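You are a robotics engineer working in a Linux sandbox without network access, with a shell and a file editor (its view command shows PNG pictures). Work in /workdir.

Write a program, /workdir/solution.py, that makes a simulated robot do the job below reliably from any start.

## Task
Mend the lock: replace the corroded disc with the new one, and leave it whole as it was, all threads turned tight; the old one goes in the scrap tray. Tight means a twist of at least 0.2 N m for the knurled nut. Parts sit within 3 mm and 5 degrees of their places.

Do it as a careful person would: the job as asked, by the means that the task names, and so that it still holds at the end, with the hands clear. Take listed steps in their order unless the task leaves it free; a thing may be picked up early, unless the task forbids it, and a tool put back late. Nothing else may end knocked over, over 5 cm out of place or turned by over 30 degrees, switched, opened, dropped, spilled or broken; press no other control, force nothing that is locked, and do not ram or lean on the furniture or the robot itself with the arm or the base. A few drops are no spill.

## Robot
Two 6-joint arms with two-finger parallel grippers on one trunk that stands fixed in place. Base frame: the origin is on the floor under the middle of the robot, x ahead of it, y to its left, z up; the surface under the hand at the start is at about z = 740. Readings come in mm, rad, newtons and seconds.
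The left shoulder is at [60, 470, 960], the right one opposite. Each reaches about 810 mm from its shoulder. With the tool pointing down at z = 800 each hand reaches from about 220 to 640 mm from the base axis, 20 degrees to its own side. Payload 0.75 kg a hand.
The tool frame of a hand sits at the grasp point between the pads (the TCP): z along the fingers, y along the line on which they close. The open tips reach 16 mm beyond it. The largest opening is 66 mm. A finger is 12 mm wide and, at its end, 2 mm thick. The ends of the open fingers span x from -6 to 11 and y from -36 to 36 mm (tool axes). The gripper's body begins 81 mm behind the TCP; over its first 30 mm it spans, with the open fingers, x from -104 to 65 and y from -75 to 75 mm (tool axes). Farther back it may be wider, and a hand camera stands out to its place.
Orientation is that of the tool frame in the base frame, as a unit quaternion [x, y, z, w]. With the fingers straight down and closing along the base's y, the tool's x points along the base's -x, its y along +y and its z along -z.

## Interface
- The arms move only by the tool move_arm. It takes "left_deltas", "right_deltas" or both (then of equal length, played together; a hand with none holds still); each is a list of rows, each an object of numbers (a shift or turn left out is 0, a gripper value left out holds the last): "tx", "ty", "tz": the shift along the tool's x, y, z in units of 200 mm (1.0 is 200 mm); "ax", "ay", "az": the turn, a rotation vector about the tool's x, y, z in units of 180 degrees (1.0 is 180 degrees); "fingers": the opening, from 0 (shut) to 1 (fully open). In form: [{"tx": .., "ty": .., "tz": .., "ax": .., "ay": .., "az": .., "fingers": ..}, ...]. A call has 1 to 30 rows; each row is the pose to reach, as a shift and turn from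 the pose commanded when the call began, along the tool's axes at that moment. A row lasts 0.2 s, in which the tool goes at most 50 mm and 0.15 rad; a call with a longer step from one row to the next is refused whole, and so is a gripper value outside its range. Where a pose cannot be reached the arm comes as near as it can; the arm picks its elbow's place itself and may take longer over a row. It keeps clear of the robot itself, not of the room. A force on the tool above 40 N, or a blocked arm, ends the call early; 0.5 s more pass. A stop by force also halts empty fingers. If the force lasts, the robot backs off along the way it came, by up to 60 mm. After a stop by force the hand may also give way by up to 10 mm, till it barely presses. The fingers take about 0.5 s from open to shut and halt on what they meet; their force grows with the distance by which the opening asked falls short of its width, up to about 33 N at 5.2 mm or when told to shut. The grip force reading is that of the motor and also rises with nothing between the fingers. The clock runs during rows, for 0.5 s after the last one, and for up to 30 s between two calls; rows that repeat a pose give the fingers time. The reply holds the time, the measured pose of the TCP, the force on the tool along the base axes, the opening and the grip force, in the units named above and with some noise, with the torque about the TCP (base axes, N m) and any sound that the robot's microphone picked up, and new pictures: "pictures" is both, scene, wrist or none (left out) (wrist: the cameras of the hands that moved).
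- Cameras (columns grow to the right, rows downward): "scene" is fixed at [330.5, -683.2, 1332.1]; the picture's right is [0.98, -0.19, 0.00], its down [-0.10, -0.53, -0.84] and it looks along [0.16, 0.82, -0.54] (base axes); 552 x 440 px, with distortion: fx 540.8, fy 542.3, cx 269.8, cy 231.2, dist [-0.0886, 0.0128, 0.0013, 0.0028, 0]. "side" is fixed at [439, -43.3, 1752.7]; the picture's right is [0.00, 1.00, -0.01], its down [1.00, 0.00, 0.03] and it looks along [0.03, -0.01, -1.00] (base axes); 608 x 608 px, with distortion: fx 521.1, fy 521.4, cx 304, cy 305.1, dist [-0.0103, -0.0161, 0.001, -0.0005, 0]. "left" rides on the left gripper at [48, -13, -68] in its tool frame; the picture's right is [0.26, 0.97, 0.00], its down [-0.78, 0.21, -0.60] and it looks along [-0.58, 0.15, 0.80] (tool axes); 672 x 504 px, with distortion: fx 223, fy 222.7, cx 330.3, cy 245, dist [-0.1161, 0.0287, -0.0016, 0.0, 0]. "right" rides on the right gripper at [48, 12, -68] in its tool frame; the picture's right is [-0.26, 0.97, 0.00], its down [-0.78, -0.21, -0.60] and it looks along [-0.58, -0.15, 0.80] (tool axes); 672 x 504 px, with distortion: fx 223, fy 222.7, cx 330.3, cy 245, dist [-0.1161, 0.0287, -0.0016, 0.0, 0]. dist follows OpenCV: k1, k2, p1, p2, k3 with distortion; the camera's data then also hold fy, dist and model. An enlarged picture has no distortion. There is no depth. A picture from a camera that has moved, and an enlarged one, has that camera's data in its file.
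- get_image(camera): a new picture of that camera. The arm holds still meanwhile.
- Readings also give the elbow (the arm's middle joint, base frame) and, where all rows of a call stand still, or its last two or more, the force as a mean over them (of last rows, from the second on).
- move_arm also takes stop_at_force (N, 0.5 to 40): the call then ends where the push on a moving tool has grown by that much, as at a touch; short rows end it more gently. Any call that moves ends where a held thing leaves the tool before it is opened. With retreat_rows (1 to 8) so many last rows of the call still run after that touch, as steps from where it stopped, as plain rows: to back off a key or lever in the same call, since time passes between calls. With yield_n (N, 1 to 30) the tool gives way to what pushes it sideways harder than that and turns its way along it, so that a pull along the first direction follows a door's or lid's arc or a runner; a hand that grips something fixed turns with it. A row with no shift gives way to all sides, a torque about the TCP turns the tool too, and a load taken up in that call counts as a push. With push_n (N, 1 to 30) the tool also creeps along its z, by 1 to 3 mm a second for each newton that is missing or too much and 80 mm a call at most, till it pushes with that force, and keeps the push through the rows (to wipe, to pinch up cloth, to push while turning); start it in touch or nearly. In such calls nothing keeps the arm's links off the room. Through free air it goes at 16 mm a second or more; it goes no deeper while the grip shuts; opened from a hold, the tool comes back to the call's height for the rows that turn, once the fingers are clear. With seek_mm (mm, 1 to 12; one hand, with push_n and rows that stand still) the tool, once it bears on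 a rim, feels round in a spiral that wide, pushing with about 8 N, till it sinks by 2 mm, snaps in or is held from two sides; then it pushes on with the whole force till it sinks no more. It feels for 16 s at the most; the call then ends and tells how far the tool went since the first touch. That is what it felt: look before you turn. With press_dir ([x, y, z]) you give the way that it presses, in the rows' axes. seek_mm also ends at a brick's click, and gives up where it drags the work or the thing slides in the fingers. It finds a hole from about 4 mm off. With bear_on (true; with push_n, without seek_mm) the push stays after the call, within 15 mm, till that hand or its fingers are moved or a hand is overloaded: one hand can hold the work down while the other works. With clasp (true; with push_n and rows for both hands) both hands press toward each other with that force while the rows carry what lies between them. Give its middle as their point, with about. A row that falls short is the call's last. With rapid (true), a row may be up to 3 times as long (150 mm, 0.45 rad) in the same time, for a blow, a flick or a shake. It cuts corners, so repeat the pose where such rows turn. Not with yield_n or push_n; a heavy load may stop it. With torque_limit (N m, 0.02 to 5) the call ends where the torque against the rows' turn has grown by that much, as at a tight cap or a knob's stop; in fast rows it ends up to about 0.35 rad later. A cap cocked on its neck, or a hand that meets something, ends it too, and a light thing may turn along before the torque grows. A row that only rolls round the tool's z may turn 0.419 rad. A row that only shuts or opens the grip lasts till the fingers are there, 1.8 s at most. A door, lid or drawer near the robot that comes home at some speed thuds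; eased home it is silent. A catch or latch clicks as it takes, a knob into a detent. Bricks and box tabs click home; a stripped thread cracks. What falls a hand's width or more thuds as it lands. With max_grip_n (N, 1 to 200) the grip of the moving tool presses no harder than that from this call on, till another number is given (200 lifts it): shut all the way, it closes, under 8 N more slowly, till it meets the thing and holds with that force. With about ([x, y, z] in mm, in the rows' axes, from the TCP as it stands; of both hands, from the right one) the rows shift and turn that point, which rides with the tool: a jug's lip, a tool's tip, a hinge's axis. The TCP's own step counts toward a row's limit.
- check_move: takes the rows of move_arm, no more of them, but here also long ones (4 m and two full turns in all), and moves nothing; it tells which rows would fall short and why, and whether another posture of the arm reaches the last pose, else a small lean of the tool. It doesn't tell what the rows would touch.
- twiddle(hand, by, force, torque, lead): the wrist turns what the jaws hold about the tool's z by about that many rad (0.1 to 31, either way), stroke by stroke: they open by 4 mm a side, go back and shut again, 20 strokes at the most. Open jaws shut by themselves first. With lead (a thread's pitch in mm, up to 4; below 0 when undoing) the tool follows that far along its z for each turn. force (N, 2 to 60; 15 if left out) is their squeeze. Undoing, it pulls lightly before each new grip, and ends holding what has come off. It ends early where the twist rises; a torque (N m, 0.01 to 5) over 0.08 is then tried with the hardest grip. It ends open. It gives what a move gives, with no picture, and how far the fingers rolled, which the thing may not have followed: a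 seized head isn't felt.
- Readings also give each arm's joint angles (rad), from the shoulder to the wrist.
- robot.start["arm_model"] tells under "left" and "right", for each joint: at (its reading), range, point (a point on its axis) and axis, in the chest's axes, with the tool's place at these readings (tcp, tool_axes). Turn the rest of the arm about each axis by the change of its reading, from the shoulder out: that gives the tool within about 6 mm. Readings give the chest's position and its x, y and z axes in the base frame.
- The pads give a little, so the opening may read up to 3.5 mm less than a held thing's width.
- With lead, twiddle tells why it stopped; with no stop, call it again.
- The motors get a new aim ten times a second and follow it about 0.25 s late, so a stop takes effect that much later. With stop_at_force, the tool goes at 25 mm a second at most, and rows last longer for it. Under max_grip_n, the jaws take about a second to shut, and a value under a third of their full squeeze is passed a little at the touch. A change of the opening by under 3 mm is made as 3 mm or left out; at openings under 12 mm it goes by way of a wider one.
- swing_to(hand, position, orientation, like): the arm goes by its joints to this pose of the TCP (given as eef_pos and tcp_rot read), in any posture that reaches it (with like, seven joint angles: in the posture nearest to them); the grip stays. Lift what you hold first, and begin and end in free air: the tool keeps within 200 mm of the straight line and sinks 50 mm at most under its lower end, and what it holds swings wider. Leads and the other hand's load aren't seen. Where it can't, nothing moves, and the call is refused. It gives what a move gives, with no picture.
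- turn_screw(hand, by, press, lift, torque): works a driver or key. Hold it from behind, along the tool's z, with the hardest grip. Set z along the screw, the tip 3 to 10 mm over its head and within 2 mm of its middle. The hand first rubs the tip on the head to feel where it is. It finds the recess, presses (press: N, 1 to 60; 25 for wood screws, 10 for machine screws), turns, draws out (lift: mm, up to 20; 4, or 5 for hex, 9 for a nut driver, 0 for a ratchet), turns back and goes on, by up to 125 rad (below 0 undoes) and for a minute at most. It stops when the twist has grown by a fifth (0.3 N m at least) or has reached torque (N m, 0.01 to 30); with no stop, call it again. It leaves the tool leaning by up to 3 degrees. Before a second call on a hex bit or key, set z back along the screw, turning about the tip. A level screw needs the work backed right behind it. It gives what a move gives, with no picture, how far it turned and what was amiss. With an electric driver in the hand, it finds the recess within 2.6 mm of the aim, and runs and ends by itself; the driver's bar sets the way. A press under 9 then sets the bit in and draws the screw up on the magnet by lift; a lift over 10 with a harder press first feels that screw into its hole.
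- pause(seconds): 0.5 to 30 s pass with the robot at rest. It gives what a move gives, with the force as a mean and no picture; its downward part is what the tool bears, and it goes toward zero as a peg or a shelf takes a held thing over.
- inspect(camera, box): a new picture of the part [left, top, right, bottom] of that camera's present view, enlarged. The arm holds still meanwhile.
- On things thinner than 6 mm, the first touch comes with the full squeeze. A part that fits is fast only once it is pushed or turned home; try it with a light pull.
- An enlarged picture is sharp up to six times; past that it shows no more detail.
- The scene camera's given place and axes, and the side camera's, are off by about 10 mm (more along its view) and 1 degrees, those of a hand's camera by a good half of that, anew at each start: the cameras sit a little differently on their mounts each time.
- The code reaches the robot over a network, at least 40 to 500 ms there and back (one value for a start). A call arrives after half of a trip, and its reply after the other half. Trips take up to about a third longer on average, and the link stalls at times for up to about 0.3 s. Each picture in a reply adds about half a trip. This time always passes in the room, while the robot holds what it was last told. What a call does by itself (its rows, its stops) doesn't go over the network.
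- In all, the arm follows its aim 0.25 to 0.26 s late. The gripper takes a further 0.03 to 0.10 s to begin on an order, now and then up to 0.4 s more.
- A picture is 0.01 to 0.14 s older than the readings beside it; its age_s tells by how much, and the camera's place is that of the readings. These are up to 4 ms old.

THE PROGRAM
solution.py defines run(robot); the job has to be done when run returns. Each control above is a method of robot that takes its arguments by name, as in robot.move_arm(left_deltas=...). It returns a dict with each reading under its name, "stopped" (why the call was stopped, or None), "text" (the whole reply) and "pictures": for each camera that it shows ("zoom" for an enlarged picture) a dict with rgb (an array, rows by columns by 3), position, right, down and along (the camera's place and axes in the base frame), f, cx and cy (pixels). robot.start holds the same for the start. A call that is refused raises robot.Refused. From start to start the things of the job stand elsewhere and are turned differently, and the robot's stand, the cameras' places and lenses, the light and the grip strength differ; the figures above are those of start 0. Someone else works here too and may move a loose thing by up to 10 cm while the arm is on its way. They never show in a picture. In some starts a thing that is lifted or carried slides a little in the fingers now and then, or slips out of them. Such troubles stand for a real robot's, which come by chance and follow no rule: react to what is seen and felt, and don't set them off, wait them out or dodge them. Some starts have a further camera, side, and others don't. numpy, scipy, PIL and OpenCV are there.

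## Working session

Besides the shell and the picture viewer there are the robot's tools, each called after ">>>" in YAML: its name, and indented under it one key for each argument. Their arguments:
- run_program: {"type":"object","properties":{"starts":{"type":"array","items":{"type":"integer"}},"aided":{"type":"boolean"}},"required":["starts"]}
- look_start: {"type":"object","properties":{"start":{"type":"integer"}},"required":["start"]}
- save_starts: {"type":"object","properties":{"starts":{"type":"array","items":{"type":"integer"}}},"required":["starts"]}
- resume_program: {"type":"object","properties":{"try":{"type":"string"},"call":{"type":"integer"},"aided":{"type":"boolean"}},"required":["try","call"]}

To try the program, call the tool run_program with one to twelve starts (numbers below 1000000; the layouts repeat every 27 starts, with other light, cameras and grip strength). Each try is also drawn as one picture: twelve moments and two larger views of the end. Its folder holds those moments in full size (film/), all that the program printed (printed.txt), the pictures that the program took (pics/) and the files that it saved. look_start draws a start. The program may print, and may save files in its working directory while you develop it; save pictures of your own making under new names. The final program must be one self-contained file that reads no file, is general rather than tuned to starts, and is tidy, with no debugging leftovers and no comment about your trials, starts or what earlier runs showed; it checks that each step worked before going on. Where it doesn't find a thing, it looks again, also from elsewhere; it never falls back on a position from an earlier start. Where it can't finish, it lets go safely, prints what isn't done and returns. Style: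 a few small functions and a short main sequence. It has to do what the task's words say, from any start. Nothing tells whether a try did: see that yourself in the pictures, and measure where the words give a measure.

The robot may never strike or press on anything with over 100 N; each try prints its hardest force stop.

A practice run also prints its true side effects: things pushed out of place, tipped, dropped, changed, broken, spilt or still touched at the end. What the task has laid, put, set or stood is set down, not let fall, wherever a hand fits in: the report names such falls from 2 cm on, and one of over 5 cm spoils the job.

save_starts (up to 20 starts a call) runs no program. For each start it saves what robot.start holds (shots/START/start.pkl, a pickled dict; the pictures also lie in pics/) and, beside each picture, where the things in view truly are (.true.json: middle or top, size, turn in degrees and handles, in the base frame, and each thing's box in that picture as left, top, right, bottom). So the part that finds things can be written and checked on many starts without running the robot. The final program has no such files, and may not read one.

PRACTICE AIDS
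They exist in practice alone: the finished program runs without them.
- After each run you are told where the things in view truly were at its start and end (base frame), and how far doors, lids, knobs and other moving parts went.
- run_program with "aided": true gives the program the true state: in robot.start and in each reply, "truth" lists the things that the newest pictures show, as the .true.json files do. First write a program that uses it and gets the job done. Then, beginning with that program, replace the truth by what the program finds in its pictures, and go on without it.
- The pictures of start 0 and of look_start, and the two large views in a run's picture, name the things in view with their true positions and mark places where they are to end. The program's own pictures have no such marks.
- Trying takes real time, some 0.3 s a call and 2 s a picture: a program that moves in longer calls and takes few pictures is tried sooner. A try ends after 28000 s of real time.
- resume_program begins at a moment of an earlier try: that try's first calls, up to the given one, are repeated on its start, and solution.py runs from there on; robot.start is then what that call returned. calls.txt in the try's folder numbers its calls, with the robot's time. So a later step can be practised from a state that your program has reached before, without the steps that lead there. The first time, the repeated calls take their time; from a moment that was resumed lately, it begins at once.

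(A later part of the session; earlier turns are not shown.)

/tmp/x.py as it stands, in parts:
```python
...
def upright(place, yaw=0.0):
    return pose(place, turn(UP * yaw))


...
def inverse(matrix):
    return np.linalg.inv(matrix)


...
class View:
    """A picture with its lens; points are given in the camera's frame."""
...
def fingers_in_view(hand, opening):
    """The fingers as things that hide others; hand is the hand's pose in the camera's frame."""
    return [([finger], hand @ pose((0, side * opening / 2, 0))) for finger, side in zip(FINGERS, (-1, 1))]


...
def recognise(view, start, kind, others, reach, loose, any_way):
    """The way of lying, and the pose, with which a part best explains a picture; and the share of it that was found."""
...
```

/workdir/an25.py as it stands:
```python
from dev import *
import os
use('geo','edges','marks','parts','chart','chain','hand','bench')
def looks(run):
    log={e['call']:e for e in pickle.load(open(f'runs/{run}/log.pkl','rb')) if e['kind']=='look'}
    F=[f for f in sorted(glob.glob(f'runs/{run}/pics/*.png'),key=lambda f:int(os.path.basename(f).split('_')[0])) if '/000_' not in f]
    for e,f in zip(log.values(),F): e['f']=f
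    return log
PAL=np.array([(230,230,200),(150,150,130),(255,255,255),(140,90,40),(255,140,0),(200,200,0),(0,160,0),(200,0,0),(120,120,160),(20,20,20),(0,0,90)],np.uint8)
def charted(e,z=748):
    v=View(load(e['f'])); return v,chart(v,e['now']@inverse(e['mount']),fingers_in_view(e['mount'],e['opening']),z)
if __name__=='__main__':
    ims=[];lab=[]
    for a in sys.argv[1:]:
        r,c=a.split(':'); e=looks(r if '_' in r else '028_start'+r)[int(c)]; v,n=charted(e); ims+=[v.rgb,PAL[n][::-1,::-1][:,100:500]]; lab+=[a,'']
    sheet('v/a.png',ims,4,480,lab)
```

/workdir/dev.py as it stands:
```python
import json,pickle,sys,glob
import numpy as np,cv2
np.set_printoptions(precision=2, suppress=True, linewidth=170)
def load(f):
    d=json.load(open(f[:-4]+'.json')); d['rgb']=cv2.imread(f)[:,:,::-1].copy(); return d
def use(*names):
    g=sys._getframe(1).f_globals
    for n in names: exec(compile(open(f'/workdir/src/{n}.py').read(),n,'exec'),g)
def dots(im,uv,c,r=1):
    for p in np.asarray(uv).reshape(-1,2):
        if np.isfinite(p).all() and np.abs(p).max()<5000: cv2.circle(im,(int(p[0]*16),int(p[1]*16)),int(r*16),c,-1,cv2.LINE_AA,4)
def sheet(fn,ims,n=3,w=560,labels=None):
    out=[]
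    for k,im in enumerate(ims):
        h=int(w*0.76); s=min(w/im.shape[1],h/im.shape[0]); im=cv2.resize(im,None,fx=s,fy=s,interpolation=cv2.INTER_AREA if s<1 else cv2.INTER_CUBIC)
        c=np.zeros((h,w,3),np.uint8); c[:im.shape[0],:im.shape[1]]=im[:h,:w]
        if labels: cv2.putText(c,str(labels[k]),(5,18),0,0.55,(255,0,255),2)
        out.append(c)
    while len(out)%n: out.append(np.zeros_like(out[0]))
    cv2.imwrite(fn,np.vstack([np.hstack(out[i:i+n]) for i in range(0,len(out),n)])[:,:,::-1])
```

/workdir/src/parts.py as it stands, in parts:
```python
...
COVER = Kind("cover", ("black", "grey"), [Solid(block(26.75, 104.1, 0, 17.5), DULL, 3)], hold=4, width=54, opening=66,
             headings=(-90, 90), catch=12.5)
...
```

```bash
cd /workdir; grep -E "TROUBLE|CRASH" runs/042_*/dev.txt | cut -c1-200; python3 an59.py 042; for s in 413 406 444 458 441; do echo $s; awk '/===== 10/{f=1} /===== 11/{f=0} f' runs/042_start$s/dev.txt | grep -E "examine|candidate|landed|CHECK" | cut -c1-170; done; grep -h "END real" runs/042_*/dev.txt | tr '\n' ' '
```

```text
runs/042_start437/dev.txt:[302] TROUBLE the left arm was stopped: stopped in row 7 (left hand): the held thing left the tool; the commanded pose is now the measured one 
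runs/042_start444/dev.txt:[266] TROUBLE the right arm was stopped: stopped in row 7 (right hand): the held thing left the tool; the commanded pose is now the measured one 
runs/042_start449/dev.txt:[272] TROUBLE the right arm was stopped: stopped in row 7 (right hand): the held thing left the tool; the commanded pose is now the measured one 
runs/042_start449/dev.txt:[398] TROUBLE the right arm was stopped: stopped in row 10 (right hand): the held thing left the tool; the commanded pose is now the measured one 
runs/042_start458/dev.txt:[665] TROUBLE the knob does not go on its pin 
19 042_start444 12 215 l cover cover [544.0, 252.0, 746.0] 1.0
28 042_start406 1 252 l cover cover [556.0, 278.0, 746.0] 1.0
29 042_start441 9 108 r nut [-145.0, -30.0, -125.0] [465.0, -52.0, 796.0] 0.5
33 042_start432 0 242 l corroded disc [-145.0, 30.0, -125.0] [553.0, 277.0, 865.0] 0.625
35 042_start434 2 253 r None [-145.0, 30.0, -125.0] [507.0, -251.0, 804.0] 0.75
37 042_start458 26 217 l cover cover [520.0, 338.0, 741.0] 1.0
40 042_start437 5 275 r None [-145.0, -30.0, -125.0] [547.0, -76.0, 738.0] 1.0
43 042_start453 21 268 r None [-145.0, -30.0, -125.0] [517.0, -161.0, 742.0] 1.0
44 042_start449 17 222 l cover cover [545.0, 360.0, 739.0] 1.0
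50 042_start413 8 267 l None [-145.0, 30.0, -125.0] [554.0, 115.0, 737.0] 1.0
50 042_start451 19 259 r None [-145.0, 30.0, -125.0] [619.0, -210.0, 746.0] 0.5
89 042_start452 20 266 r None [-40.0, -75.0, -97.0] [545.0, -140.0, 745.0] 1.0
413
[327]   examine cover up 1.0 [ 1. -2. -3.] [ 0.7 -1.9 -0.9] at [315.8  21.8 736.4] 40.5 T[319.  20. 749.] z740.0 y-53.0 t0
[329]   examine cover up 1.0 [ 0.7  0.4 -0.2] [ 0.5 -2.   0.5] at [316.2  22.1 736.2] 41.0 T[319.  20. 749.] z740.0 y-53.0 t0
[331] landed [-0.9 -0.1 -1.8]
[332]   examine cover up 0.97 [0.8 0.7 0. ] [ 0.5 -2.3  0.3] at [316.7  22.7 736.2] 41.3 T[319.  20. 749.] z740.0 y-53.0 t0
[361]   examine cover up 1.0 [ 0.  -0.1 -0. ] [-0.2  0.2  0.2] at [464.2  20.7 771.4] 1.6 T[467.  22. 781.] z772.0 y-90.0 t0
[361] CHECK cover True [ 0.  -0.1 -0. ] -0.1 True
406
[367]   examine cover up 1.0 [ 0.5  0.6 -0.2] [ 1.  -0.7  0.7] at [556.8 278.5 742. ] 19.6 T[558. 276. 749.] z740.0 y-69.0 t0
[369]   examine cover up 1.0 [-0.8 -0.8  0.2] [ 0.7 -0.4 -0.3] at [556.  277.6 742.2] 19.4 T[558. 276. 749.] z740.0 y-69.0 t0
[371] landed [-0.9  1.3 -1. ]
[372]   examine cover up 0.97 [-0.3 -0.3 -0.1] [ 0.5 -0.4 -0.3] at [555.6 277.2 742. ] 19.1 T[558. 276. 749.] z740.0 y-69.0 t0
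[394]   examine cover up 1.0 [ 0.  -0.  -0.1] [0.  0.1 0. ] at [468.1  72.1 774.1] -1.0 T[468.  72. 781.] z772.0 y-90.0 t0
[394] CHECK cover True [ 0.1 -0.  -0.1] 0.1 True
444
[417]   examine cover up 1.0 [-0.9  1.3  0.9] [ 0.1 -0.3 -0.1] at [543.8 252.1 740.6] 38.5 T[544. 255. 749.] z740.0 y-49.0 t0
[419]   examine cover up 1.0 [-0.4 -0.8  0.1] [-0.2 -0.3 -0.2] at [543.3 251.3 740.7] 38.3 T[544. 255. 749.] z740.0 y-49.0 t0
[421] landed [ 0.6 -0.6 -1.4]
[422]   examine cover up 0.97 [-0.3 -0.3 -0.2] [-0.4 -0.3 -0.2] at [543.  251.  740.5] 38.1 T[544. 255. 749.] z740.0 y-49.0 t0
[444]   examine cover up 1.0 [ 0.  0. -0.] [-0.1  0.1  0.3] at [469.8  24.2 771.7] -1.4 T[466.  23. 781.] z772.0 y-90.0 t0
[444] CHECK cover True [ 0.  0. -0.] 0.0 True
458
[324]   examine cover up 1.0 [0.5 0.1 3.8] [ 0.4 -1.  -0.2] at [520.8 336.3 741.4] 19.8 T[516. 340. 749.] z740.0 y-71.0 t0
[326]   examine cover up 1.0 [-0.1  0.3 -0.2] [ 0.4 -1.   0.2] at [520.5 336.6 741.2] 20.0 T[516. 340. 749.] z740.0 y-71.0 t0
[327] landed [-0.4 -1.1  0.3]
[328]   examine cover up 0.97 [-0.   0.2 -0.1] [ 0.3 -1.   0.1] at [520.4 336.7 741.1] 20.1 T[516. 340. 749.] z740.0 y-71.0 t0
[350]   examine cover up 0.99 [ 0.  -0.2 -0.1] [-0.1  0.1  0.3] at [466.2  22.2 769.4] 0.0 T[466.  23. 781.] z772.0 y-90.0 t0
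[350] CHECK cover True [ 0.  -0.2 -0.1] -0.0 True
441
[328]   examine cover up 1.0 [ 3.4 -1.5 -0.7] [-0.5 -1.2 -0.1] at [319.  346.8 740.1] 139.3 T[320. 349. 749.] z740.0 y49.0 t0
[330]   examine cover up 1.0 [-0.6  0.6 -0.2] [-0.4 -1.4  0.1] at [318.2 347.5 740. ] 139.4 T[320. 349. 749.] z740.0 y49.0 t0
[331] landed [-0.4  0.7  0.6]
[332]   examine cover up 0.98 [-0.6 -0.1  0.1] [-0.5 -1.5  0.1] at [317.4 347.5 740.1] 139.4 T[320. 349. 749.] z740.0 y49.0 t0
[355]   examine cover up 1.0 [ 0.  -0.1 -0.1] [-0.2  0.1  0.2] at [466.   22.3 772.7] -0.6 T[467.  23. 781.] z772.0 y-90.0 t0
[355] CHECK cover True [ 0.  -0.1 -0.1] -0.0 True
[769] END real 1164 [687] END real 991 [643] END real 1059 [660] END real 1059 [678] END real 1013 [642] END real 1112 [735] END real 1190 [707] END real 1137 [639] END real 1047 [680] END real 1058 [676] END real 1111 [763] END real 1127 
```

```bash
cd /workdir && cat > an64.py <<'EOF'
# where loose things jump while no hand holds them
import sys,glob,pickle,numpy as np
np.set_printoptions(precision=0,suppress=True)
for f in [f for p in sys.argv[1].split(',') for f in sorted(glob.glob(f'runs/{p}_*/log.pkl'))]:
    R=pickle.load(open(f,'rb')); prev=None
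    for e in R:
        T=[t for t in (e.get('truth') or []) if 'centre' in t and 'goal' not in t['name'] and t['name']!='leaflet']
        if prev is not None and e['part'] is None and prev[1]['part'] is None:
            for t in T:
                same=[np.array(p['centre']) for p in prev[0] if p['name']==t['name']]; now=[np.array(p['centre']) for p in T if p['name']==t['name']]
                if same and len(same)==len(now) and t['centre'][2]<760:
                    gone=[s for s in same if min(np.linalg.norm(s-n) for n in now)>12]
                    if min(np.linalg.norm(s-t['centre']) for s in same)>12 and len(gone)==1 and gone[0][2]<760 and np.linalg.norm(gone[0]-t['centre'])<115:
                        print(f[5:-8],e['call'],t['name'],gone[0],'->',np.array(t['centre']),'hand',prev[1]['now'][:3,3]-gone[0],'->',e['now'][:3,3]-gone[0],e['side'][0])
        prev=(T,e)
EOF
python3 an64.py 033,036,037,040,041,042
```

```text
033_start249 282 disc [329. -19. 746.] -> [332.  34. 746.] hand [-2. -4. 57.] -> [-2. -7. 25.] l
033_start251 345 lock cover [317.   9. 749.] -> [273.  99. 749.] hand [-4.  5. 56.] -> [-2.  3. 20.] l
033_start252 324 lock cover [323. 349. 749.] -> [282. 399. 749.] hand [-8.  1. 57.] -> [-3. -2. 22.] l
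033_start256 1008 lock knob [413. 210. 748.] -> [462. 231. 748.] hand [ 2.  6. 56.] -> [ 1.  7. 20.] l
036_start302 283 disc [553.  17. 746.] -> [568.  73. 746.] hand [-2. -1. 90.] -> [-1. -1. 55.] l
036_start302 285 disc [569.  78. 746.] -> [578. 111. 746.] hand [-18. -62.  55.] -> [-18. -62.  89.] l
036_start316 289 lock cover [327.  27. 749.] -> [284.  92. 749.] hand [-70. -48.  18.] -> [-68. -47.  15.] r
036_start316 290 lock cover [284.  92. 749.] -> [276. 104. 749.] hand [ -25. -112.   15.] -> [ -26. -112.   85.] r
037_start313 642 lock knob [304. 273. 748.] -> [322. 336. 748.] hand [ 0.  3. 58.] -> [ 0. -3. 25.] l
037_start352 280 disc [ 277. -110.  746.] -> [ 324. -132.  746.] hand [-3. 13. 90.] -> [-3. 14. 58.] r
037_start363 262 disc [564. -82. 746.] -> [ 617. -119.  746.] hand [ 1.  2. 58.] -> [ 2.  1. 27.] r
037_start363 263 disc [ 617. -119.  746.] -> [ 642. -137.  746.] hand [-51.  38.  27.] -> [-52.  38.  28.] r
037_start367 510 lock knob [309. 213. 748.] -> [370. 190. 748.] hand [ 5.  2. 57.] -> [ 4.  6. 26.] l
037_start370 277 lock cover [311. -11. 749.] -> [295.  50. 749.] hand [63. 60. 21.] -> [63. 59. 14.] r
037_start374 587 lock knob [352. 206. 748.] -> [294. 153. 749.] hand [ 0. -1. 90.] -> [-0. -1. 58.] l
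037_start374 589 lock knob [291. 150. 749.] -> [281. 140. 748.] hand [60. 54. 56.] -> [60. 55. 89.] l
040_start385 531 lock knob [354. 208. 748.] -> [343. 283. 749.] hand [-2. -3. 85.] -> [-2. -2. 58.] l
041_start406 296 lock cover [317.   5. 749.] -> [333. -93. 749.] hand [ -43. -111.   49.] -> [ -43. -112.   18.] r
041_start410 530 lock knob [329. 181. 748.] -> [310. 271. 748.] hand [-3. -1. 57.] -> [-7. -4. 20.] l
041_start413 330 lock cover [570. 333. 749.] -> [654. 317. 749.] hand [-2.  2. 55.] -> [-1.  0. 18.] l
041_start416 326 disc [375.  13. 746.] -> [396. -25. 746.] hand [ 2.  1. 56.] -> [ 1.  0. 25.] l
041_start424 255 disc [ 615. -213.  746.] -> [ 667. -241.  746.] hand [-8.  2. 90.] -> [-7.  1. 58.] r
041_start424 257 disc [ 672. -243.  746.] -> [ 703. -259.  746.] hand [-65.  32.  58.] -> [-65.  32.  57.] r
042_start437 254 disc [553.  17. 746.] -> [551. -41. 746.] hand [-9. -7. 89.] -> [-8. -8. 56.] l
042_start437 256 disc [551. -41. 746.] -> [550. -71. 746.] hand [-7. 51. 55.] -> [-7. 51. 54.] l
```

```bash
cd /workdir && cat > an65.py <<'EOF'
from an25 import *
from multiprocessing import Pool
def one(a):
    r,c=a; e=looks(r)[c]; v=View(load(e['f'])); F=fingers_in_view(e['mount'],e['opening'])
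    true=recognise(v,e['start'],COVER,F,8,True,False)[1]; out=''
    for y in range(-100,101,20):
        st=true@upright((3,y,0),0.05)
        for reach,least in ((8,0.55),(17.6,0.65)):
            k,seen,sh=recognise(v,st,COVER,F,reach,True,False)
            if sh>=least: break
        else: out+='   -   '; continue
        d=np.linalg.norm((inverse(true)@seen)[:3,3]); out+=f' {sh:.2f}{"ok" if d<5 else "XX"}'
    return r,c,round(e['now'][2,3]),out
if __name__=='__main__':
    A=[(r,c) for r in ('042_start413','042_start444','042_start441') for c,e in looks(r).items() if e.get('what')=='cover' and not e['shut']]
    for o in Pool(2).imap(one,A): print(*o,flush=True)
EOF
time python3 an65.py; awk '/===== 13/{f=1} f' runs/042_start458/dev.txt | grep -E "off seat|hover|press|TROUBLE|CHECK|=====" | cut -c1-150 | head -60
```

```text
042_start413 327 804  1.00ok 1.00ok 1.00ok 1.00ok 1.00ok 1.00ok 1.00ok 1.00ok 1.00ok 1.00ok 1.00ok
042_start413 329 768  1.00ok 1.00ok 1.00ok 1.00ok 1.00ok 1.00ok 1.00ok 1.00ok 1.00ok 1.00ok 1.00ok
042_start413 332 739  0.97ok 0.97ok 0.97ok 0.97ok 0.97ok 0.97ok 0.97ok 0.97ok 0.97ok 0.97ok 0.97ok
042_start444 417 804  1.00ok 1.00ok 1.00ok 1.00ok 1.00ok 1.00ok 1.00ok 1.00ok 1.00ok 1.00ok 1.00ok
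042_start444 419 772  1.00ok 1.00ok 1.00ok 1.00ok 1.00ok 1.00ok 1.00ok 1.00ok 1.00ok 1.00ok 1.00ok
042_start444 422 743  0.97ok 0.97ok 0.97ok 0.97ok 0.97ok 0.97ok 0.97ok 0.97ok 0.97ok 0.97ok 0.97ok
042_start441 328 805  1.00ok 1.00ok 1.00ok 1.00ok 1.00ok 1.00ok 1.00ok 1.00ok 1.00ok 1.00ok 1.00ok
042_start441 330 773  1.00ok 1.00ok 1.00ok 1.00ok 1.00ok 1.00ok 1.00ok 1.00ok 1.00ok 1.00ok 1.00ok
042_start441 332 744  0.98ok 0.98ok 0.98ok 0.98ok 0.98ok 0.98ok 0.98ok 0.98ok 0.98ok 0.98ok 0.98ok
[566] ===== 13 press on knob 2 t None real 902
[586] off seat [-1.6 -0.5 24.7] [ 0.3  0.2 -0.2] [ 1.1 -1.1  2.4] T[464.  49. 825.] z816.0 y-90.0 t1
[587] hover [-1.1  0.1 -1.5] [-0.6  1.5  1.5] T[464.  49. 810.] z802.0 y-90.0 t1
[590] off seat [-1.9  0.   9.3] [ 0.2  0.5 -0.3] [-0.7  0.4  6.2] T[465.  49. 808.] z800.0 y-90.0 t1
[594] off seat [-0.3  1.3 22.2] [ 0.3 -0.3 -0.1] [-3.4  4.7  0.1] T[466.  50. 822.] z813.0 y-89.0 t1
[595] hover [ 1.8 -1.4  1.2] [-2.5  2.1  1.4] T[468.  48. 813.] z804.0 y-89.0 t1
[600] off seat [ 3.8 -3.3  9.1] [-0.8 -0.6  0.2] [ 0.2 -0.4  7.8] T[470.  46. 809.] z800.0 y-89.0 t1
[604] off seat [-0.1  1.3 25.2] [-0.3 -0.1 -0.6] [ 0.7 -1.1  1.5] T[466.  50. 825.] z816.0 y-89.0 t1
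[605] hover [ 0.3 -0.1  0.5] [ 1.8 -1.4  1.9] T[465.  50. 812.] z804.0 y-89.0 t1
[609] off seat [-1.7  1.4  9.3] [0.4 0.2 0.5] [-1.8  1.7  8.4] T[465.  50. 809.] z800.0 y-89.0 t1
[613] off seat [ 1.5  1.2 25.3] [-0.2 -0.4 -0.2] [ 0.7 -1.5  2.2] T[467.  50. 825.] z816.0 y-89.0 t1
[614] hover [ 0.5 -0.6 -0.3] [-6.2  6.1  0.9] T[467.  49. 811.] z803.0 y-89.0 t0
[619] off seat [ 2.9 -1.9  9. ] [-0.8 -0.1  0.6] [-0.9  1.7  6.5] T[469.  47. 809.] z800.0 y-89.0 t1
[623] off seat [-1.3  2.5 25.6] [-0.2 -0.2 -1. ] [ 2.3 -0.9  1.8] T[465.  52. 825.] z817.0 y-90.0 t1
[624] hover [-0.   0.2 -0.1] [-0.3  0.4  1.1] T[464.  51. 812.] z803.0 y-89.0 t1
[628] off seat [-2.3  1.9  9.3] [0. 0. 0.] [ 1.9 -0.8 11.5] T[464.  51. 808.] z800.0 y-89.0 t1
[632] off seat [ 0.3  0.5 25.6] [-0.  -0.3 -0.6] [ 1.4 -1.   1.2] T[466.  50. 825.] z817.0 y-90.0 t1
[633] hover [ 0.   0.3 -0.1] [ 0.7 -1.4  2.1] T[465.  50. 812.] z803.0 y-89.0 t1
[637] off seat [-1.1  0.5  9.3] [0.1 0.4 0.3] [-1.3  1.2 10.2] T[465.  50. 808.] z800.0 y-89.0 t1
[641] off seat [ 2.   2.5 24.6] [ 0.  -0.2 -0.7] [ 0.  -0.6  1.7] T[468.  51. 824.] z816.0 y-90.0 t1
[642] hover [-0.3  0.2 -0. ] [1.1 0.6 0.9] T[466.  51. 812.] z803.0 y-90.0 t1
[646] off seat [-0.5  1.6  9.3] [ 0.1  0.2 -0.6] [-2.2  2.4  9.7] T[466.  51. 809.] z800.0 y-90.0 t1
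[650] off seat [-0.7  0.8 23.8] [ 0.   0.  -0.9] [-1.1  0.5  1.6] T[465.  50. 823.] z815.0 y-90.0 t1
[651] hover [0.6 0.6 0.1] [ 0.7 -0.3  1.3] T[465.  50. 812.] z803.0 y-90.0 t1
[655] off seat [-1.3  0.4  9.2] [-0.1  0.  -0.2] [-1.1  2.5  8. ] T[465.  49. 808.] z800.0 y-90.0 t1
[659] off seat [ 2.9  1.2 25.1] [ 0.1 -0.6 -0.9] [ 1.3 -0.5  1.5] T[469.  50. 825.] z816.0 y-90.0 t1
[660] hover [ 1.  -0.9  1.7] [-1.8  1.9  1.2] T[468.  47. 814.] z805.0 y-89.0 t1
[665] off seat [ 2.9 -3.3  9.1] [-0.8 -0.1  0.4] [-2.1  3.2  7.7] T[469.  46. 809.] z800.0 y-89.0 t1
[665] TROUBLE the knob does not go on its pin 
[694] off seat [-1.5  0.  26. ] [ 0.1 -0.2  0.9] [ 0.7 -0.9  1.5] T[464.  49. 826.] z817.0 y-89.0 t1
[695] hover [-0.9  0.3 -1.7] [-1.8  0.6  2.5] T[464.  50. 810.] z801.0 y-90.0 t1
[699] off seat [-1.2  0.   9.3] [ 0.4  0.2 -0. ] [-1.9  1.5  9.6] T[465.  49. 808.] z800.0 y-90.0 t1
[703] off seat [ 2.2  0.8 24.7] [-0.3 -0.3 -0.8] [ 1.2 -1.7  1.9] T[468.  50. 825.] z816.0 y-90.0 t1
[704] hover [0.6 0.4 0.6] [ 1.2 -0.7  2. ] T[466.  50. 812.] z804.0 y-90.0 t1
[712] off seat [ 0.4 -0.8  1.2] [ 0.1 -0.2  0.4] [-0.8  1.6  9. ] T[467.  48. 800.] z791.0 y-90.0 t1
[713] press [ 2.3 -0.4 17.1] False
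[714] press [-0.4  0.6 21.7] True
[720] CHECK knob True [ 0.7 -0.4 -0.4] 1.3 True
[720] ===== 14 press on knob 3 t None real 1082
[740] off seat [-2.1  1.8 20.7] [ 0.2  1.1 -1.4] [-5.5  6.4 -0.1] T[464.   5. 820.] z811.0 y-90.0 t2
[741] hover [ 0.9 -1.2  1.5] [ 1.4 -0.8  1.7] T[466.   2. 813.] z805.0 y-89.0 t1
[748] off seat [ 0.1 -0.7  1.4] [-0.2  0.2 -0. ] [0.3 1.7 6.1] T[467.   2. 800.] z792.0 y-89.0 t1
[749] press [-3.2  4.4 11.8] False
[750] press [ 1.9 -1.4 18. ] False
[751] press [ 2.4 -2.5 21.3] True
[757] CHECK knob True [ 0.6 -0.4  0. ] 1.6 True
real	6m38.154s
user	9m56.381s
sys	0m47.795s
```

```bash
cd /workdir && python3 final.py && python3 -m py_compile solution.py && grep -nE "DEV|SAY|LOG\(|DRAW|NOTE_|TRUTH|truth|pickle|open\(|import |print\(|start [0-9]|run [0-9]" solution.py; grep -nE "^\s*#|  # " solution.py | cut -c1-150; cp solution.py bak/final_043.py; md5sum solution.py
```

```text
unused []
undefined set()
1819 lines
6:import contextlib
7:import itertools
8:from dataclasses import dataclass, replace
10:import cv2
11:import numpy as np
12:from scipy.spatial import ConvexHull
13:from scipy.spatial.transform import Rotation
564:def footprint(kind, yaw, margin):
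579:        inside, ring = footprint(kind, yaw, 0), footprint(kind, yaw, 16) - footprint(kind, yaw, 6)
1812:            print(f"Gave up: {trouble}. Not done: " + "; ".join(name for name, *_ in steps[count:]) + ".")
1815:        print("The lock is mended.")
1818:        print(f"Not done: take the hands away ({trouble}).")
111:# ---- Fitting outlines to pictures ----
283:# ---- Numerals and fingertips ----
342:# ---- The lock and its parts ----
344:# Colours against the table's own, as logarithms: red over green, green over blue, and green. Gleam pales some.
358:    under: tuple = ()       # what shows only when it has toppled
359:    rings: tuple = (0, 0)   # radius of a hub or bore that tells its top, or its underside, from the other
360:    hold: float = 0.0       # height of the fingertips on it
363:    headings: tuple = tuple(range(-180, 180, 10))       # ways in which it lies firmly in the fingers
364:    on_lock: tuple = ()     # those that suit on the lock, where not all do
365:    catch: float = 0.0      # height over its seat at which it meets the tip of its pin
366:    rest: float = 0.0       # height over its seat to which it slides by itself
367:    righted: "Kind" = None  # of a toppled part: what a quarter turn back about its y axis makes of it
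430:# The lock's own frame lies on the table under the middle of the cover; y runs from the nut to the knobs.
509:        # Its numerals repeat from one spindle to the next, so it is tried at each such shift.
529:# ---- Charts of the table ----
631:# ---- The arms ----
693:# How far (mrad) each joint's aim has to lead it, backward and forward, to get it over its friction and its load:
694:# a fixed part, and one for every 100 mm that the upper arm, the forearm and the hand reach out.
994:# ---- The bench ----
997:# The hands cross the table this high over it and no farther out than the lane, behind which the leaflet stands.
1000:# Places of the left hand (fingertips, heading, lean); those of the right one mirror them.
1006:# A toppled part is taken with one of these headings and leans, and set down with the hand tipped by TUMBLE.
1021:        self.error = None               # that of the hand which took it off the lock
1022:        self.fitted = bool(offset)      # it is on its pin
1023:        self.fallen = False             # it may lie any way
1024:        self.lift = 0.0                 # how far it is unscrewed
1332:# ---- The job ----
1335:# Half the roll of the hand in a stroke; a stroke takes the nut from one of its flats to another.
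1337:# Shifts (mm, mm, rad) by which a part is tried on its pin again where it has caught on the tip.
f6215edaaf04f2324a604c26de0889f3  solution.py
```

>>> run_program:
  starts: [540,541,542,543,544,545,546,547,548,549,550,551]

```text
start 540: the program ran to its end; ended at 1201 s after 626 calls; force stops 0; side effects: none; picture: runs/043_start540/film.png
truly, at the start (base frame, mm): disc middle [322.0, 194.0, 746.0], turned -169.0 degrees; lock cover middle [467.0, 22.0, 781.0], turned -90.0 degrees; knurled nut middle [467.0, -52.0, 797.0], turned -90.0 degrees; lock knob middle [467.0, 95.0, 799.0], turned -90.0 degrees; lock knob middle [467.0, 49.0, 799.0], turned -90.0 degrees; lock knob middle [467.0, 3.0, 799.0], turned -90.0 degrees; scrap top [553.0, 272.0, 744.0], turned -88.0 degrees; scrap tray middle [553.0, 272.0, 751.0], turned -88.0 degrees; leaflet middle [678.0, -100.0, 873.0], turned -75.0 degrees
truly, at the end (base frame, mm): disc middle [467.0, 95.0, 779.0], turned -90.0 degrees; disc middle [467.0, 49.0, 779.0], turned -90.0 degrees; disc middle [467.0, 3.0, 779.0], turned -90.0 degrees; lock cover middle [466.0, 23.0, 781.0], turned -90.0 degrees; knurled nut middle [467.0, -52.0, 797.0], turned 72.0 degrees; lock knob middle [467.0, 95.0, 799.0], turned -90.0 degrees; lock knob middle [467.0, 49.0, 799.0], turned -89.0 degrees; lock knob middle [467.0, 2.0, 799.0], turned -88.0 degrees; corroded disc middle [558.0, 269.0, 750.0], turned -49.0 degrees; scrap top [554.0, 272.0, 744.0], turned -88.0 degrees; scrap tray middle [554.0, 272.0, 751.0], turned -88.0 degrees
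The lock is mended.

start 541: the program ran to its end; ended at 1221 s after 737 calls; force stops 0; side effects: none; picture: runs/043_start541/film.png
truly, at the start (base frame, mm): disc middle [277.0, -110.0, 746.0], turned -108.0 degrees; lock cover middle [467.0, 72.0, 781.0], turned -90.0 degrees; knurled nut middle [467.0, -2.0, 797.0], turned -90.0 degrees; lock knob middle [467.0, 144.0, 799.0], turned -90.0 degrees; lock knob middle [467.0, 98.0, 799.0], turned -90.0 degrees; lock knob middle [467.0, 53.0, 799.0], turned -90.0 degrees; scrap top [411.0, 363.0, 744.0], turned -109.0 degrees; scrap tray middle [411.0, 363.0, 751.0], turned -109.0 degrees; leaflet middle [746.0, 110.0, 873.0], turned -87.0 degrees
truly, at the end (base frame, mm): disc middle [467.0, 145.0, 779.0], turned -90.0 degrees; disc middle [467.0, 99.0, 779.0], turned -90.0 degrees; disc middle [467.0, 53.0, 779.0], turned -90.0 degrees; lock cover middle [467.0, 72.0, 781.0], turned -90.0 degrees; knurled nut middle [467.0, -2.0, 797.0], turned 0.0 degrees; lock knob middle [467.0, 144.0, 799.0], turned -89.0 degrees; lock knob middle [467.0, 98.0, 799.0], turned -89.0 degrees; lock knob middle [467.0, 52.0, 799.0], turned -90.0 degrees; corroded disc middle [417.0, 369.0, 750.0], turned -34.0 degrees; scrap top [411.0, 363.0, 744.0], turned -109.0 degrees; scrap tray middle [411.0, 363.0, 751.0], turned -109.0 degrees
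The lock is mended.

start 542: the program ran to its end; ended at 1454 s after 870 calls; force stops 0; side effects: none; picture: runs/043_start542/film.png
truly, at the start (base frame, mm): disc middle [517.0, -255.0, 746.0], turned 178.0 degrees; lock cover middle [467.0, 23.0, 781.0], turned -90.0 degrees; knurled nut middle [467.0, -51.0, 797.0], turned -90.0 degrees; lock knob middle [467.0, 95.0, 799.0], turned -90.0 degrees; lock knob middle [467.0, 49.0, 799.0], turned -90.0 degrees; lock knob middle [467.0, 3.0, 799.0], turned -90.0 degrees; scrap top [387.0, 233.0, 744.0], turned -61.0 degrees; scrap tray middle [387.0, 233.0, 751.0], turned -61.0 degrees
truly, at the end (base frame, mm): disc middle [467.0, 95.0, 779.0], turned -90.0 degrees; disc middle [467.0, 48.0, 779.0], turned -90.0 degrees; disc middle [467.0, 3.0, 779.0], turned -90.0 degrees; lock cover middle [466.0, 23.0, 781.0], turned -90.0 degrees; knurled nut middle [467.0, -51.0, 797.0], turned 74.0 degrees; lock knob middle [467.0, 95.0, 799.0], turned -93.0 degrees; lock knob middle [467.0, 49.0, 799.0], turned -89.0 degrees; lock knob middle [467.0, 3.0, 799.0], turned -90.0 degrees; corroded disc middle [389.0, 233.0, 750.0], turned -80.0 degrees; scrap top [388.0, 233.0, 744.0], turned -61.0 degrees; scrap tray middle [388.0, 233.0, 751.0], turned -61.0 degrees
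The lock is mended.

start 543: the program ran to its end; ended at 1425 s after 670 calls; force stops 0; side effects: none; picture: runs/043_start543/film.png
truly, at the start (base frame, mm): disc middle [401.0, -229.0, 746.0], turned 157.0 degrees; lock cover middle [467.0, 23.0, 781.0], turned -90.0 degrees; knurled nut middle [467.0, -51.0, 797.0], turned -90.0 degrees; lock knob middle [467.0, 95.0, 799.0], turned -90.0 degrees; lock knob middle [467.0, 49.0, 799.0], turned -90.0 degrees; lock knob middle [467.0, 3.0, 799.0], turned -90.0 degrees; scrap top [512.0, 274.0, 744.0], turned -52.0 degrees; scrap tray middle [512.0, 274.0, 751.0], turned -52.0 degrees
truly, at the end (base frame, mm): disc middle [467.0, 95.0, 779.0], turned -90.0 degrees; disc middle [467.0, 49.0, 779.0], turned -90.0 degrees; disc middle [467.0, 3.0, 779.0], turned -90.0 degrees; lock cover middle [466.0, 23.0, 781.0], turned -90.0 degrees; knurled nut middle [467.0, -51.0, 797.0], turned 59.0 degrees; lock knob middle [467.0, 95.0, 799.0], turned -88.0 degrees; lock knob middle [467.0, 49.0, 799.0], turned -90.0 degrees; lock knob middle [467.0, 3.0, 799.0], turned -88.0 degrees; corroded disc middle [519.0, 278.0, 750.0], turned -40.0 degrees; scrap top [512.0, 274.0, 744.0], turned -52.0 degrees; scrap tray middle [512.0, 274.0, 751.0], turned -52.0 degrees
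The lock is mended.

start 544: the program ran to its end; ended at 1186 s after 654 calls; force stops 0; side effects: none; picture: runs/043_start544/film.png
truly, at the start (base frame, mm): disc middle [294.0, -137.0, 746.0], turned -87.0 degrees; lock cover middle [467.0, 22.0, 781.0], turned -90.0 degrees; knurled nut middle [467.0, -52.0, 797.0], turned -90.0 degrees; lock knob middle [467.0, 95.0, 799.0], turned -90.0 degrees; lock knob middle [467.0, 49.0, 799.0], turned -90.0 degrees; lock knob middle [467.0, 3.0, 799.0], turned -90.0 degrees; scrap top [474.0, 341.0, 744.0], turned -120.0 degrees; scrap tray middle [474.0, 341.0, 751.0], turned -120.0 degrees
truly, at the end (base frame, mm): disc middle [467.0, 95.0, 779.0], turned -90.0 degrees; disc middle [468.0, 48.0, 779.0], turned -89.0 degrees; disc middle [467.0, 3.0, 779.0], turned -90.0 degrees; lock cover middle [468.0, 22.0, 781.0], turned -90.0 degrees; knurled nut middle [467.0, -52.0, 797.0], turned 66.0 degrees; lock knob middle [467.0, 94.0, 799.0], turned -89.0 degrees; lock knob middle [467.0, 48.0, 799.0], turned -89.0 degrees; lock knob middle [467.0, 3.0, 799.0], turned -91.0 degrees; corroded disc middle [480.0, 341.0, 750.0], turned -57.0 degrees; scrap top [474.0, 341.0, 744.0], turned -120.0 degrees; scrap tray middle [474.0, 341.0, 751.0], turned -120.0 degrees
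The lock is mended.

start 545: the program ran to its end; ended at 1129 s after 644 calls; force stops 0; side effects: none; picture: runs/043_start545/film.png
truly, at the start (base frame, mm): disc middle [553.0, 17.0, 746.0], turned -146.0 degrees; lock cover middle [467.0, 23.0, 781.0], turned -90.0 degrees; knurled nut middle [467.0, -51.0, 797.0], turned -90.0 degrees; lock knob middle [467.0, 95.0, 799.0], turned -90.0 degrees; lock knob middle [467.0, 49.0, 799.0], turned -90.0 degrees; lock knob middle [467.0, 3.0, 799.0], turned -90.0 degrees; scrap top [411.0, 283.0, 744.0], turned -126.0 degrees; scrap tray middle [411.0, 283.0, 751.0], turned -126.0 degrees; leaflet middle [745.0, 18.0, 873.0], turned -107.0 degrees
truly, at the end (base frame, mm): disc middle [467.0, 48.0, 779.0], turned -90.0 degrees; lock cover middle [467.0, 23.0, 781.0], turned -90.0 degrees; knurled nut middle [467.0, -51.0, 797.0], turned 65.0 degrees; lock knob middle [467.0, 95.0, 799.0], turned -90.0 degrees; lock knob middle [467.0, 49.0, 799.0], turned -89.0 degrees; lock knob middle [467.0, 3.0, 799.0], turned -89.0 degrees; corroded disc middle [411.0, 277.0, 750.0], turned -97.0 degrees; scrap top [411.0, 283.0, 744.0], turned -126.0 degrees; scrap tray middle [411.0, 283.0, 751.0], turned -126.0 degrees
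The lock is mended.

start 546: the program ran to its end; ended at 1162 s after 711 calls; force stops 0; side effects: none; picture: runs/043_start546/film.png
truly, at the start (base frame, mm): disc middle [329.0, -19.0, 746.0], turned -92.0 degrees; lock cover middle [467.0, 72.0, 781.0], turned -90.0 degrees; knurled nut middle [467.0, -2.0, 797.0], turned -90.0 degrees; lock knob middle [467.0, 144.0, 799.0], turned -90.0 degrees; lock knob middle [467.0, 98.0, 799.0], turned -90.0 degrees; lock knob middle [467.0, 53.0, 799.0], turned -90.0 degrees; scrap top [413.0, 360.0, 744.0], turned -115.0 degrees; scrap tray middle [413.0, 360.0, 751.0], turned -115.0 degrees
truly, at the end (base frame, mm): disc middle [467.0, 99.0, 779.0], turned -90.0 degrees; lock cover middle [467.0, 73.0, 781.0], turned -90.0 degrees; knurled nut middle [467.0, -2.0, 797.0], turned 48.0 degrees; lock knob middle [467.0, 144.0, 799.0], turned -89.0 degrees; lock knob middle [467.0, 98.0, 799.0], turned -89.0 degrees; lock knob middle [467.0, 52.0, 799.0], turned -89.0 degrees; corroded disc middle [414.0, 361.0, 750.0], turned -75.0 degrees; scrap top [413.0, 360.0, 744.0], turned -115.0 degrees; scrap tray middle [413.0, 360.0, 751.0], turned -115.0 degrees
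The lock is mended.

start 547: the program ran to its end; ended at 1215 s after 759 calls; force stops 0; side effects: none; picture: runs/043_start547/film.png
truly, at the start (base frame, mm): disc middle [458.0, -182.0, 746.0], turned -117.0 degrees; lock cover middle [467.0, 23.0, 781.0], turned -90.0 degrees; knurled nut middle [467.0, -51.0, 797.0], turned -90.0 degrees; lock knob middle [467.0, 95.0, 799.0], turned -90.0 degrees; lock knob middle [467.0, 49.0, 799.0], turned -90.0 degrees; lock knob middle [467.0, 3.0, 799.0], turned -90.0 degrees; scrap top [440.0, 276.0, 744.0], turned -55.0 degrees; scrap tray middle [440.0, 276.0, 751.0], turned -55.0 degrees; leaflet middle [750.0, 50.0, 873.0], turned -94.0 degrees
truly, at the end (base frame, mm): disc middle [467.0, 49.0, 779.0], turned -90.0 degrees; lock cover middle [468.0, 22.0, 781.0], turned -90.0 degrees; knurled nut middle [467.0, -51.0, 797.0], turned 76.0 degrees; lock knob middle [467.0, 95.0, 799.0], turned -90.0 degrees; lock knob middle [467.0, 49.0, 799.0], turned -88.0 degrees; lock knob middle [467.0, 3.0, 799.0], turned -91.0 degrees; corroded disc middle [444.0, 273.0, 750.0], turned -86.0 degrees; scrap top [441.0, 276.0, 744.0], turned -55.0 degrees; scrap tray middle [441.0, 276.0, 751.0], turned -55.0 degrees
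The lock is mended.

start 548: the program ran to its end; ended at 1126 s after 671 calls; force stops 0; side effects: none; picture: runs/043_start548/film.png
truly, at the start (base frame, mm): disc middle [559.0, 113.0, 746.0], turned -176.0 degrees; lock cover middle [467.0, 22.0, 781.0], turned -90.0 degrees; knurled nut middle [467.0, -52.0, 797.0], turned -90.0 degrees; lock knob middle [467.0, 95.0, 799.0], turned -90.0 degrees; lock knob middle [467.0, 49.0, 799.0], turned -90.0 degrees; lock knob middle [467.0, 3.0, 799.0], turned -90.0 degrees; scrap top [385.0, 306.0, 744.0], turned -76.0 degrees; scrap tray middle [385.0, 306.0, 751.0], turned -76.0 degrees; leaflet middle [738.0, 45.0, 873.0], turned -86.0 degrees
truly, at the end (base frame, mm): disc middle [466.0, 49.0, 779.0], turned -91.0 degrees; lock cover middle [468.0, 23.0, 781.0], turned -90.0 degrees; knurled nut middle [467.0, -52.0, 797.0], turned 63.0 degrees; lock knob middle [467.0, 95.0, 799.0], turned -90.0 degrees; lock knob middle [467.0, 49.0, 799.0], turned -90.0 degrees; lock knob middle [467.0, 2.0, 799.0], turned -90.0 degrees; corroded disc middle [389.0, 301.0, 750.0], turned -108.0 degrees; scrap top [386.0, 305.0, 744.0], turned -76.0 degrees; scrap tray middle [386.0, 305.0, 751.0], turned -76.0 degrees
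The lock is mended.

start 549: the program ran to its end; ended at 1371 s after 750 calls; force stops 0; side effects: none; picture: runs/043_start549/film.png
truly, at the start (base frame, mm): disc middle [267.0, -39.0, 746.0], turned 79.0 degrees; lock cover middle [467.0, 22.0, 781.0], turned -90.0 degrees; knurled nut middle [467.0, -52.0, 797.0], turned -90.0 degrees; lock knob middle [467.0, 95.0, 799.0], turned -90.0 degrees; lock knob middle [467.0, 49.0, 799.0], turned -90.0 degrees; lock knob middle [467.0, 3.0, 799.0], turned -90.0 degrees; scrap top [448.0, 292.0, 744.0], turned -89.0 degrees; scrap tray middle [448.0, 292.0, 751.0], turned -89.0 degrees; leaflet middle [692.0, 148.0, 873.0], turned -108.0 degrees
truly, at the end (base frame, mm): disc middle [468.0, 48.0, 779.0], turned -90.0 degrees; lock cover middle [467.0, 22.0, 781.0], turned -90.0 degrees; knurled nut middle [467.0, -52.0, 797.0], turned 51.0 degrees; lock knob middle [467.0, 95.0, 799.0], turned -90.0 degrees; lock knob middle [467.0, 48.0, 799.0], turned -90.0 degrees; lock knob middle [467.0, 2.0, 799.0], turned -88.0 degrees; corroded disc middle [450.0, 291.0, 750.0], turned -38.0 degrees; scrap top [448.0, 292.0, 744.0], turned -89.0 degrees; scrap tray middle [448.0, 292.0, 751.0], turned -89.0 degrees
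The lock is mended.

start 550: the program ran to its end; ended at 1331 s after 722 calls; force stops 0; side effects: none; picture: runs/043_start550/film.png
truly, at the start (base frame, mm): disc middle [295.0, 94.0, 746.0], turned -15.0 degrees; lock cover middle [467.0, 23.0, 781.0], turned -90.0 degrees; knurled nut middle [467.0, -51.0, 797.0], turned -90.0 degrees; lock knob middle [467.0, 95.0, 799.0], turned -90.0 degrees; lock knob middle [467.0, 49.0, 799.0], turned -90.0 degrees; lock knob middle [467.0, 3.0, 799.0], turned -90.0 degrees; scrap top [429.0, 310.0, 744.0], turned -58.0 degrees; scrap tray middle [429.0, 310.0, 751.0], turned -58.0 degrees; leaflet middle [806.0, 123.0, 873.0], turned -95.0 degrees
truly, at the end (base frame, mm): disc middle [467.0, 95.0, 779.0], turned -90.0 degrees; disc middle [467.0, 49.0, 779.0], turned -89.0 degrees; disc middle [467.0, 3.0, 779.0], turned -90.0 degrees; lock cover middle [466.0, 23.0, 781.0], turned -90.0 degrees; knurled nut middle [467.0, -51.0, 797.0], turned 71.0 degrees; lock knob middle [467.0, 95.0, 799.0], turned -90.0 degrees; lock knob middle [467.0, 49.0, 799.0], turned -88.0 degrees; lock knob middle [467.0, 3.0, 799.0], turned -88.0 degrees; corroded disc middle [430.0, 310.0, 750.0], turned -77.0 degrees; scrap top [429.0, 310.0, 744.0], turned -58.0 degrees; scrap tray middle [429.0, 310.0, 751.0], turned -58.0 degrees
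The lock is mended.

start 551: the program ran to its end; ended at 667 s after 342 calls; force stops 0; side effects: none; picture: runs/043_start551/film.png
truly, at the start (base frame, mm): disc middle [421.0, -192.0, 746.0], turned -147.0 degrees; lock cover middle [467.0, 23.0, 781.0], turned -90.0 degrees; knurled nut middle [467.0, -51.0, 797.0], turned -90.0 degrees; lock knob middle [467.0, 95.0, 799.0], turned -90.0 degrees; lock knob middle [467.0, 49.0, 799.0], turned -90.0 degrees; lock knob middle [467.0, 3.0, 799.0], turned -90.0 degrees; scrap top [427.0, 288.0, 744.0], turned -104.0 degrees; scrap tray middle [427.0, 288.0, 751.0], turned -104.0 degrees; leaflet middle [699.0, 139.0, 873.0], turned -106.0 degrees
truly, at the end (base frame, mm): disc middle [467.0, 95.0, 779.0], turned -90.0 degrees; disc middle [467.0, 48.0, 779.0], turned -90.0 degrees; disc middle [467.0, 3.0, 779.0], turned -90.0 degrees; lock cover middle [237.0, 376.0, 749.0], turned -107.0 degrees; knurled nut middle [326.0, -217.0, 747.0], turned 9.0 degrees; lock knob middle [327.0, 191.0, 748.0], turned -90.0 degrees; lock knob middle [314.0, 120.0, 748.0], turned -90.0 degrees; lock knob middle [363.0, 58.0, 748.0], turned -90.0 degrees; corroded disc middle [429.0, 284.0, 750.0], turned -81.0 degrees; scrap top [428.0, 288.0, 744.0], turned -104.0 degrees; scrap tray middle [428.0, 288.0, 751.0], turned -104.0 degrees
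Gave up: no hand gets at the cover. Not done: put on the cover; screw the nut tight; press on knob 1; press on knob 2; press on knob 3.
```

```bash
cd /workdir; cat runs/043_start551/printed.txt; tail -32 runs/043_start551/calls.txt | cut -c1-200
```

```text
Gave up: no hand gets at the cover. Not done: put on the cover; screw the nut tight; press on knob 1; press on knob 2; press on knob 3.
311 610.0 s move_arm
312 611.9 s move_arm
313 613.5 s move_arm
314 613.7 s inspect
315 614.2 s inspect
316 616.8 s move_arm
317 620.5 s move_arm
318 621.5 s swing_to
319 623.2 s move_arm
320 623.5 s inspect
321 628.2 s inspect
322 633.3 s move_arm
323 637.9 s move_arm
324 638.8 s swing_to
325 639.1 s get_image
326 640.4 s inspect
327 646.5 s move_arm
328 647.6 s move_arm
329 649.0 s move_arm
330 650.1 s move_arm
331 651.5 s move_arm
332 652.7 s move_arm
333 654.0 s move_arm
334 655.2 s move_arm
335 656.5 s move_arm
336 657.7 s move_arm
337 659.1 s move_arm
338 660.2 s move_arm
339 663.0 s move_arm
340 663.9 s swing_to
341 665.5 s move_arm
342 666.4 s swing_to
```

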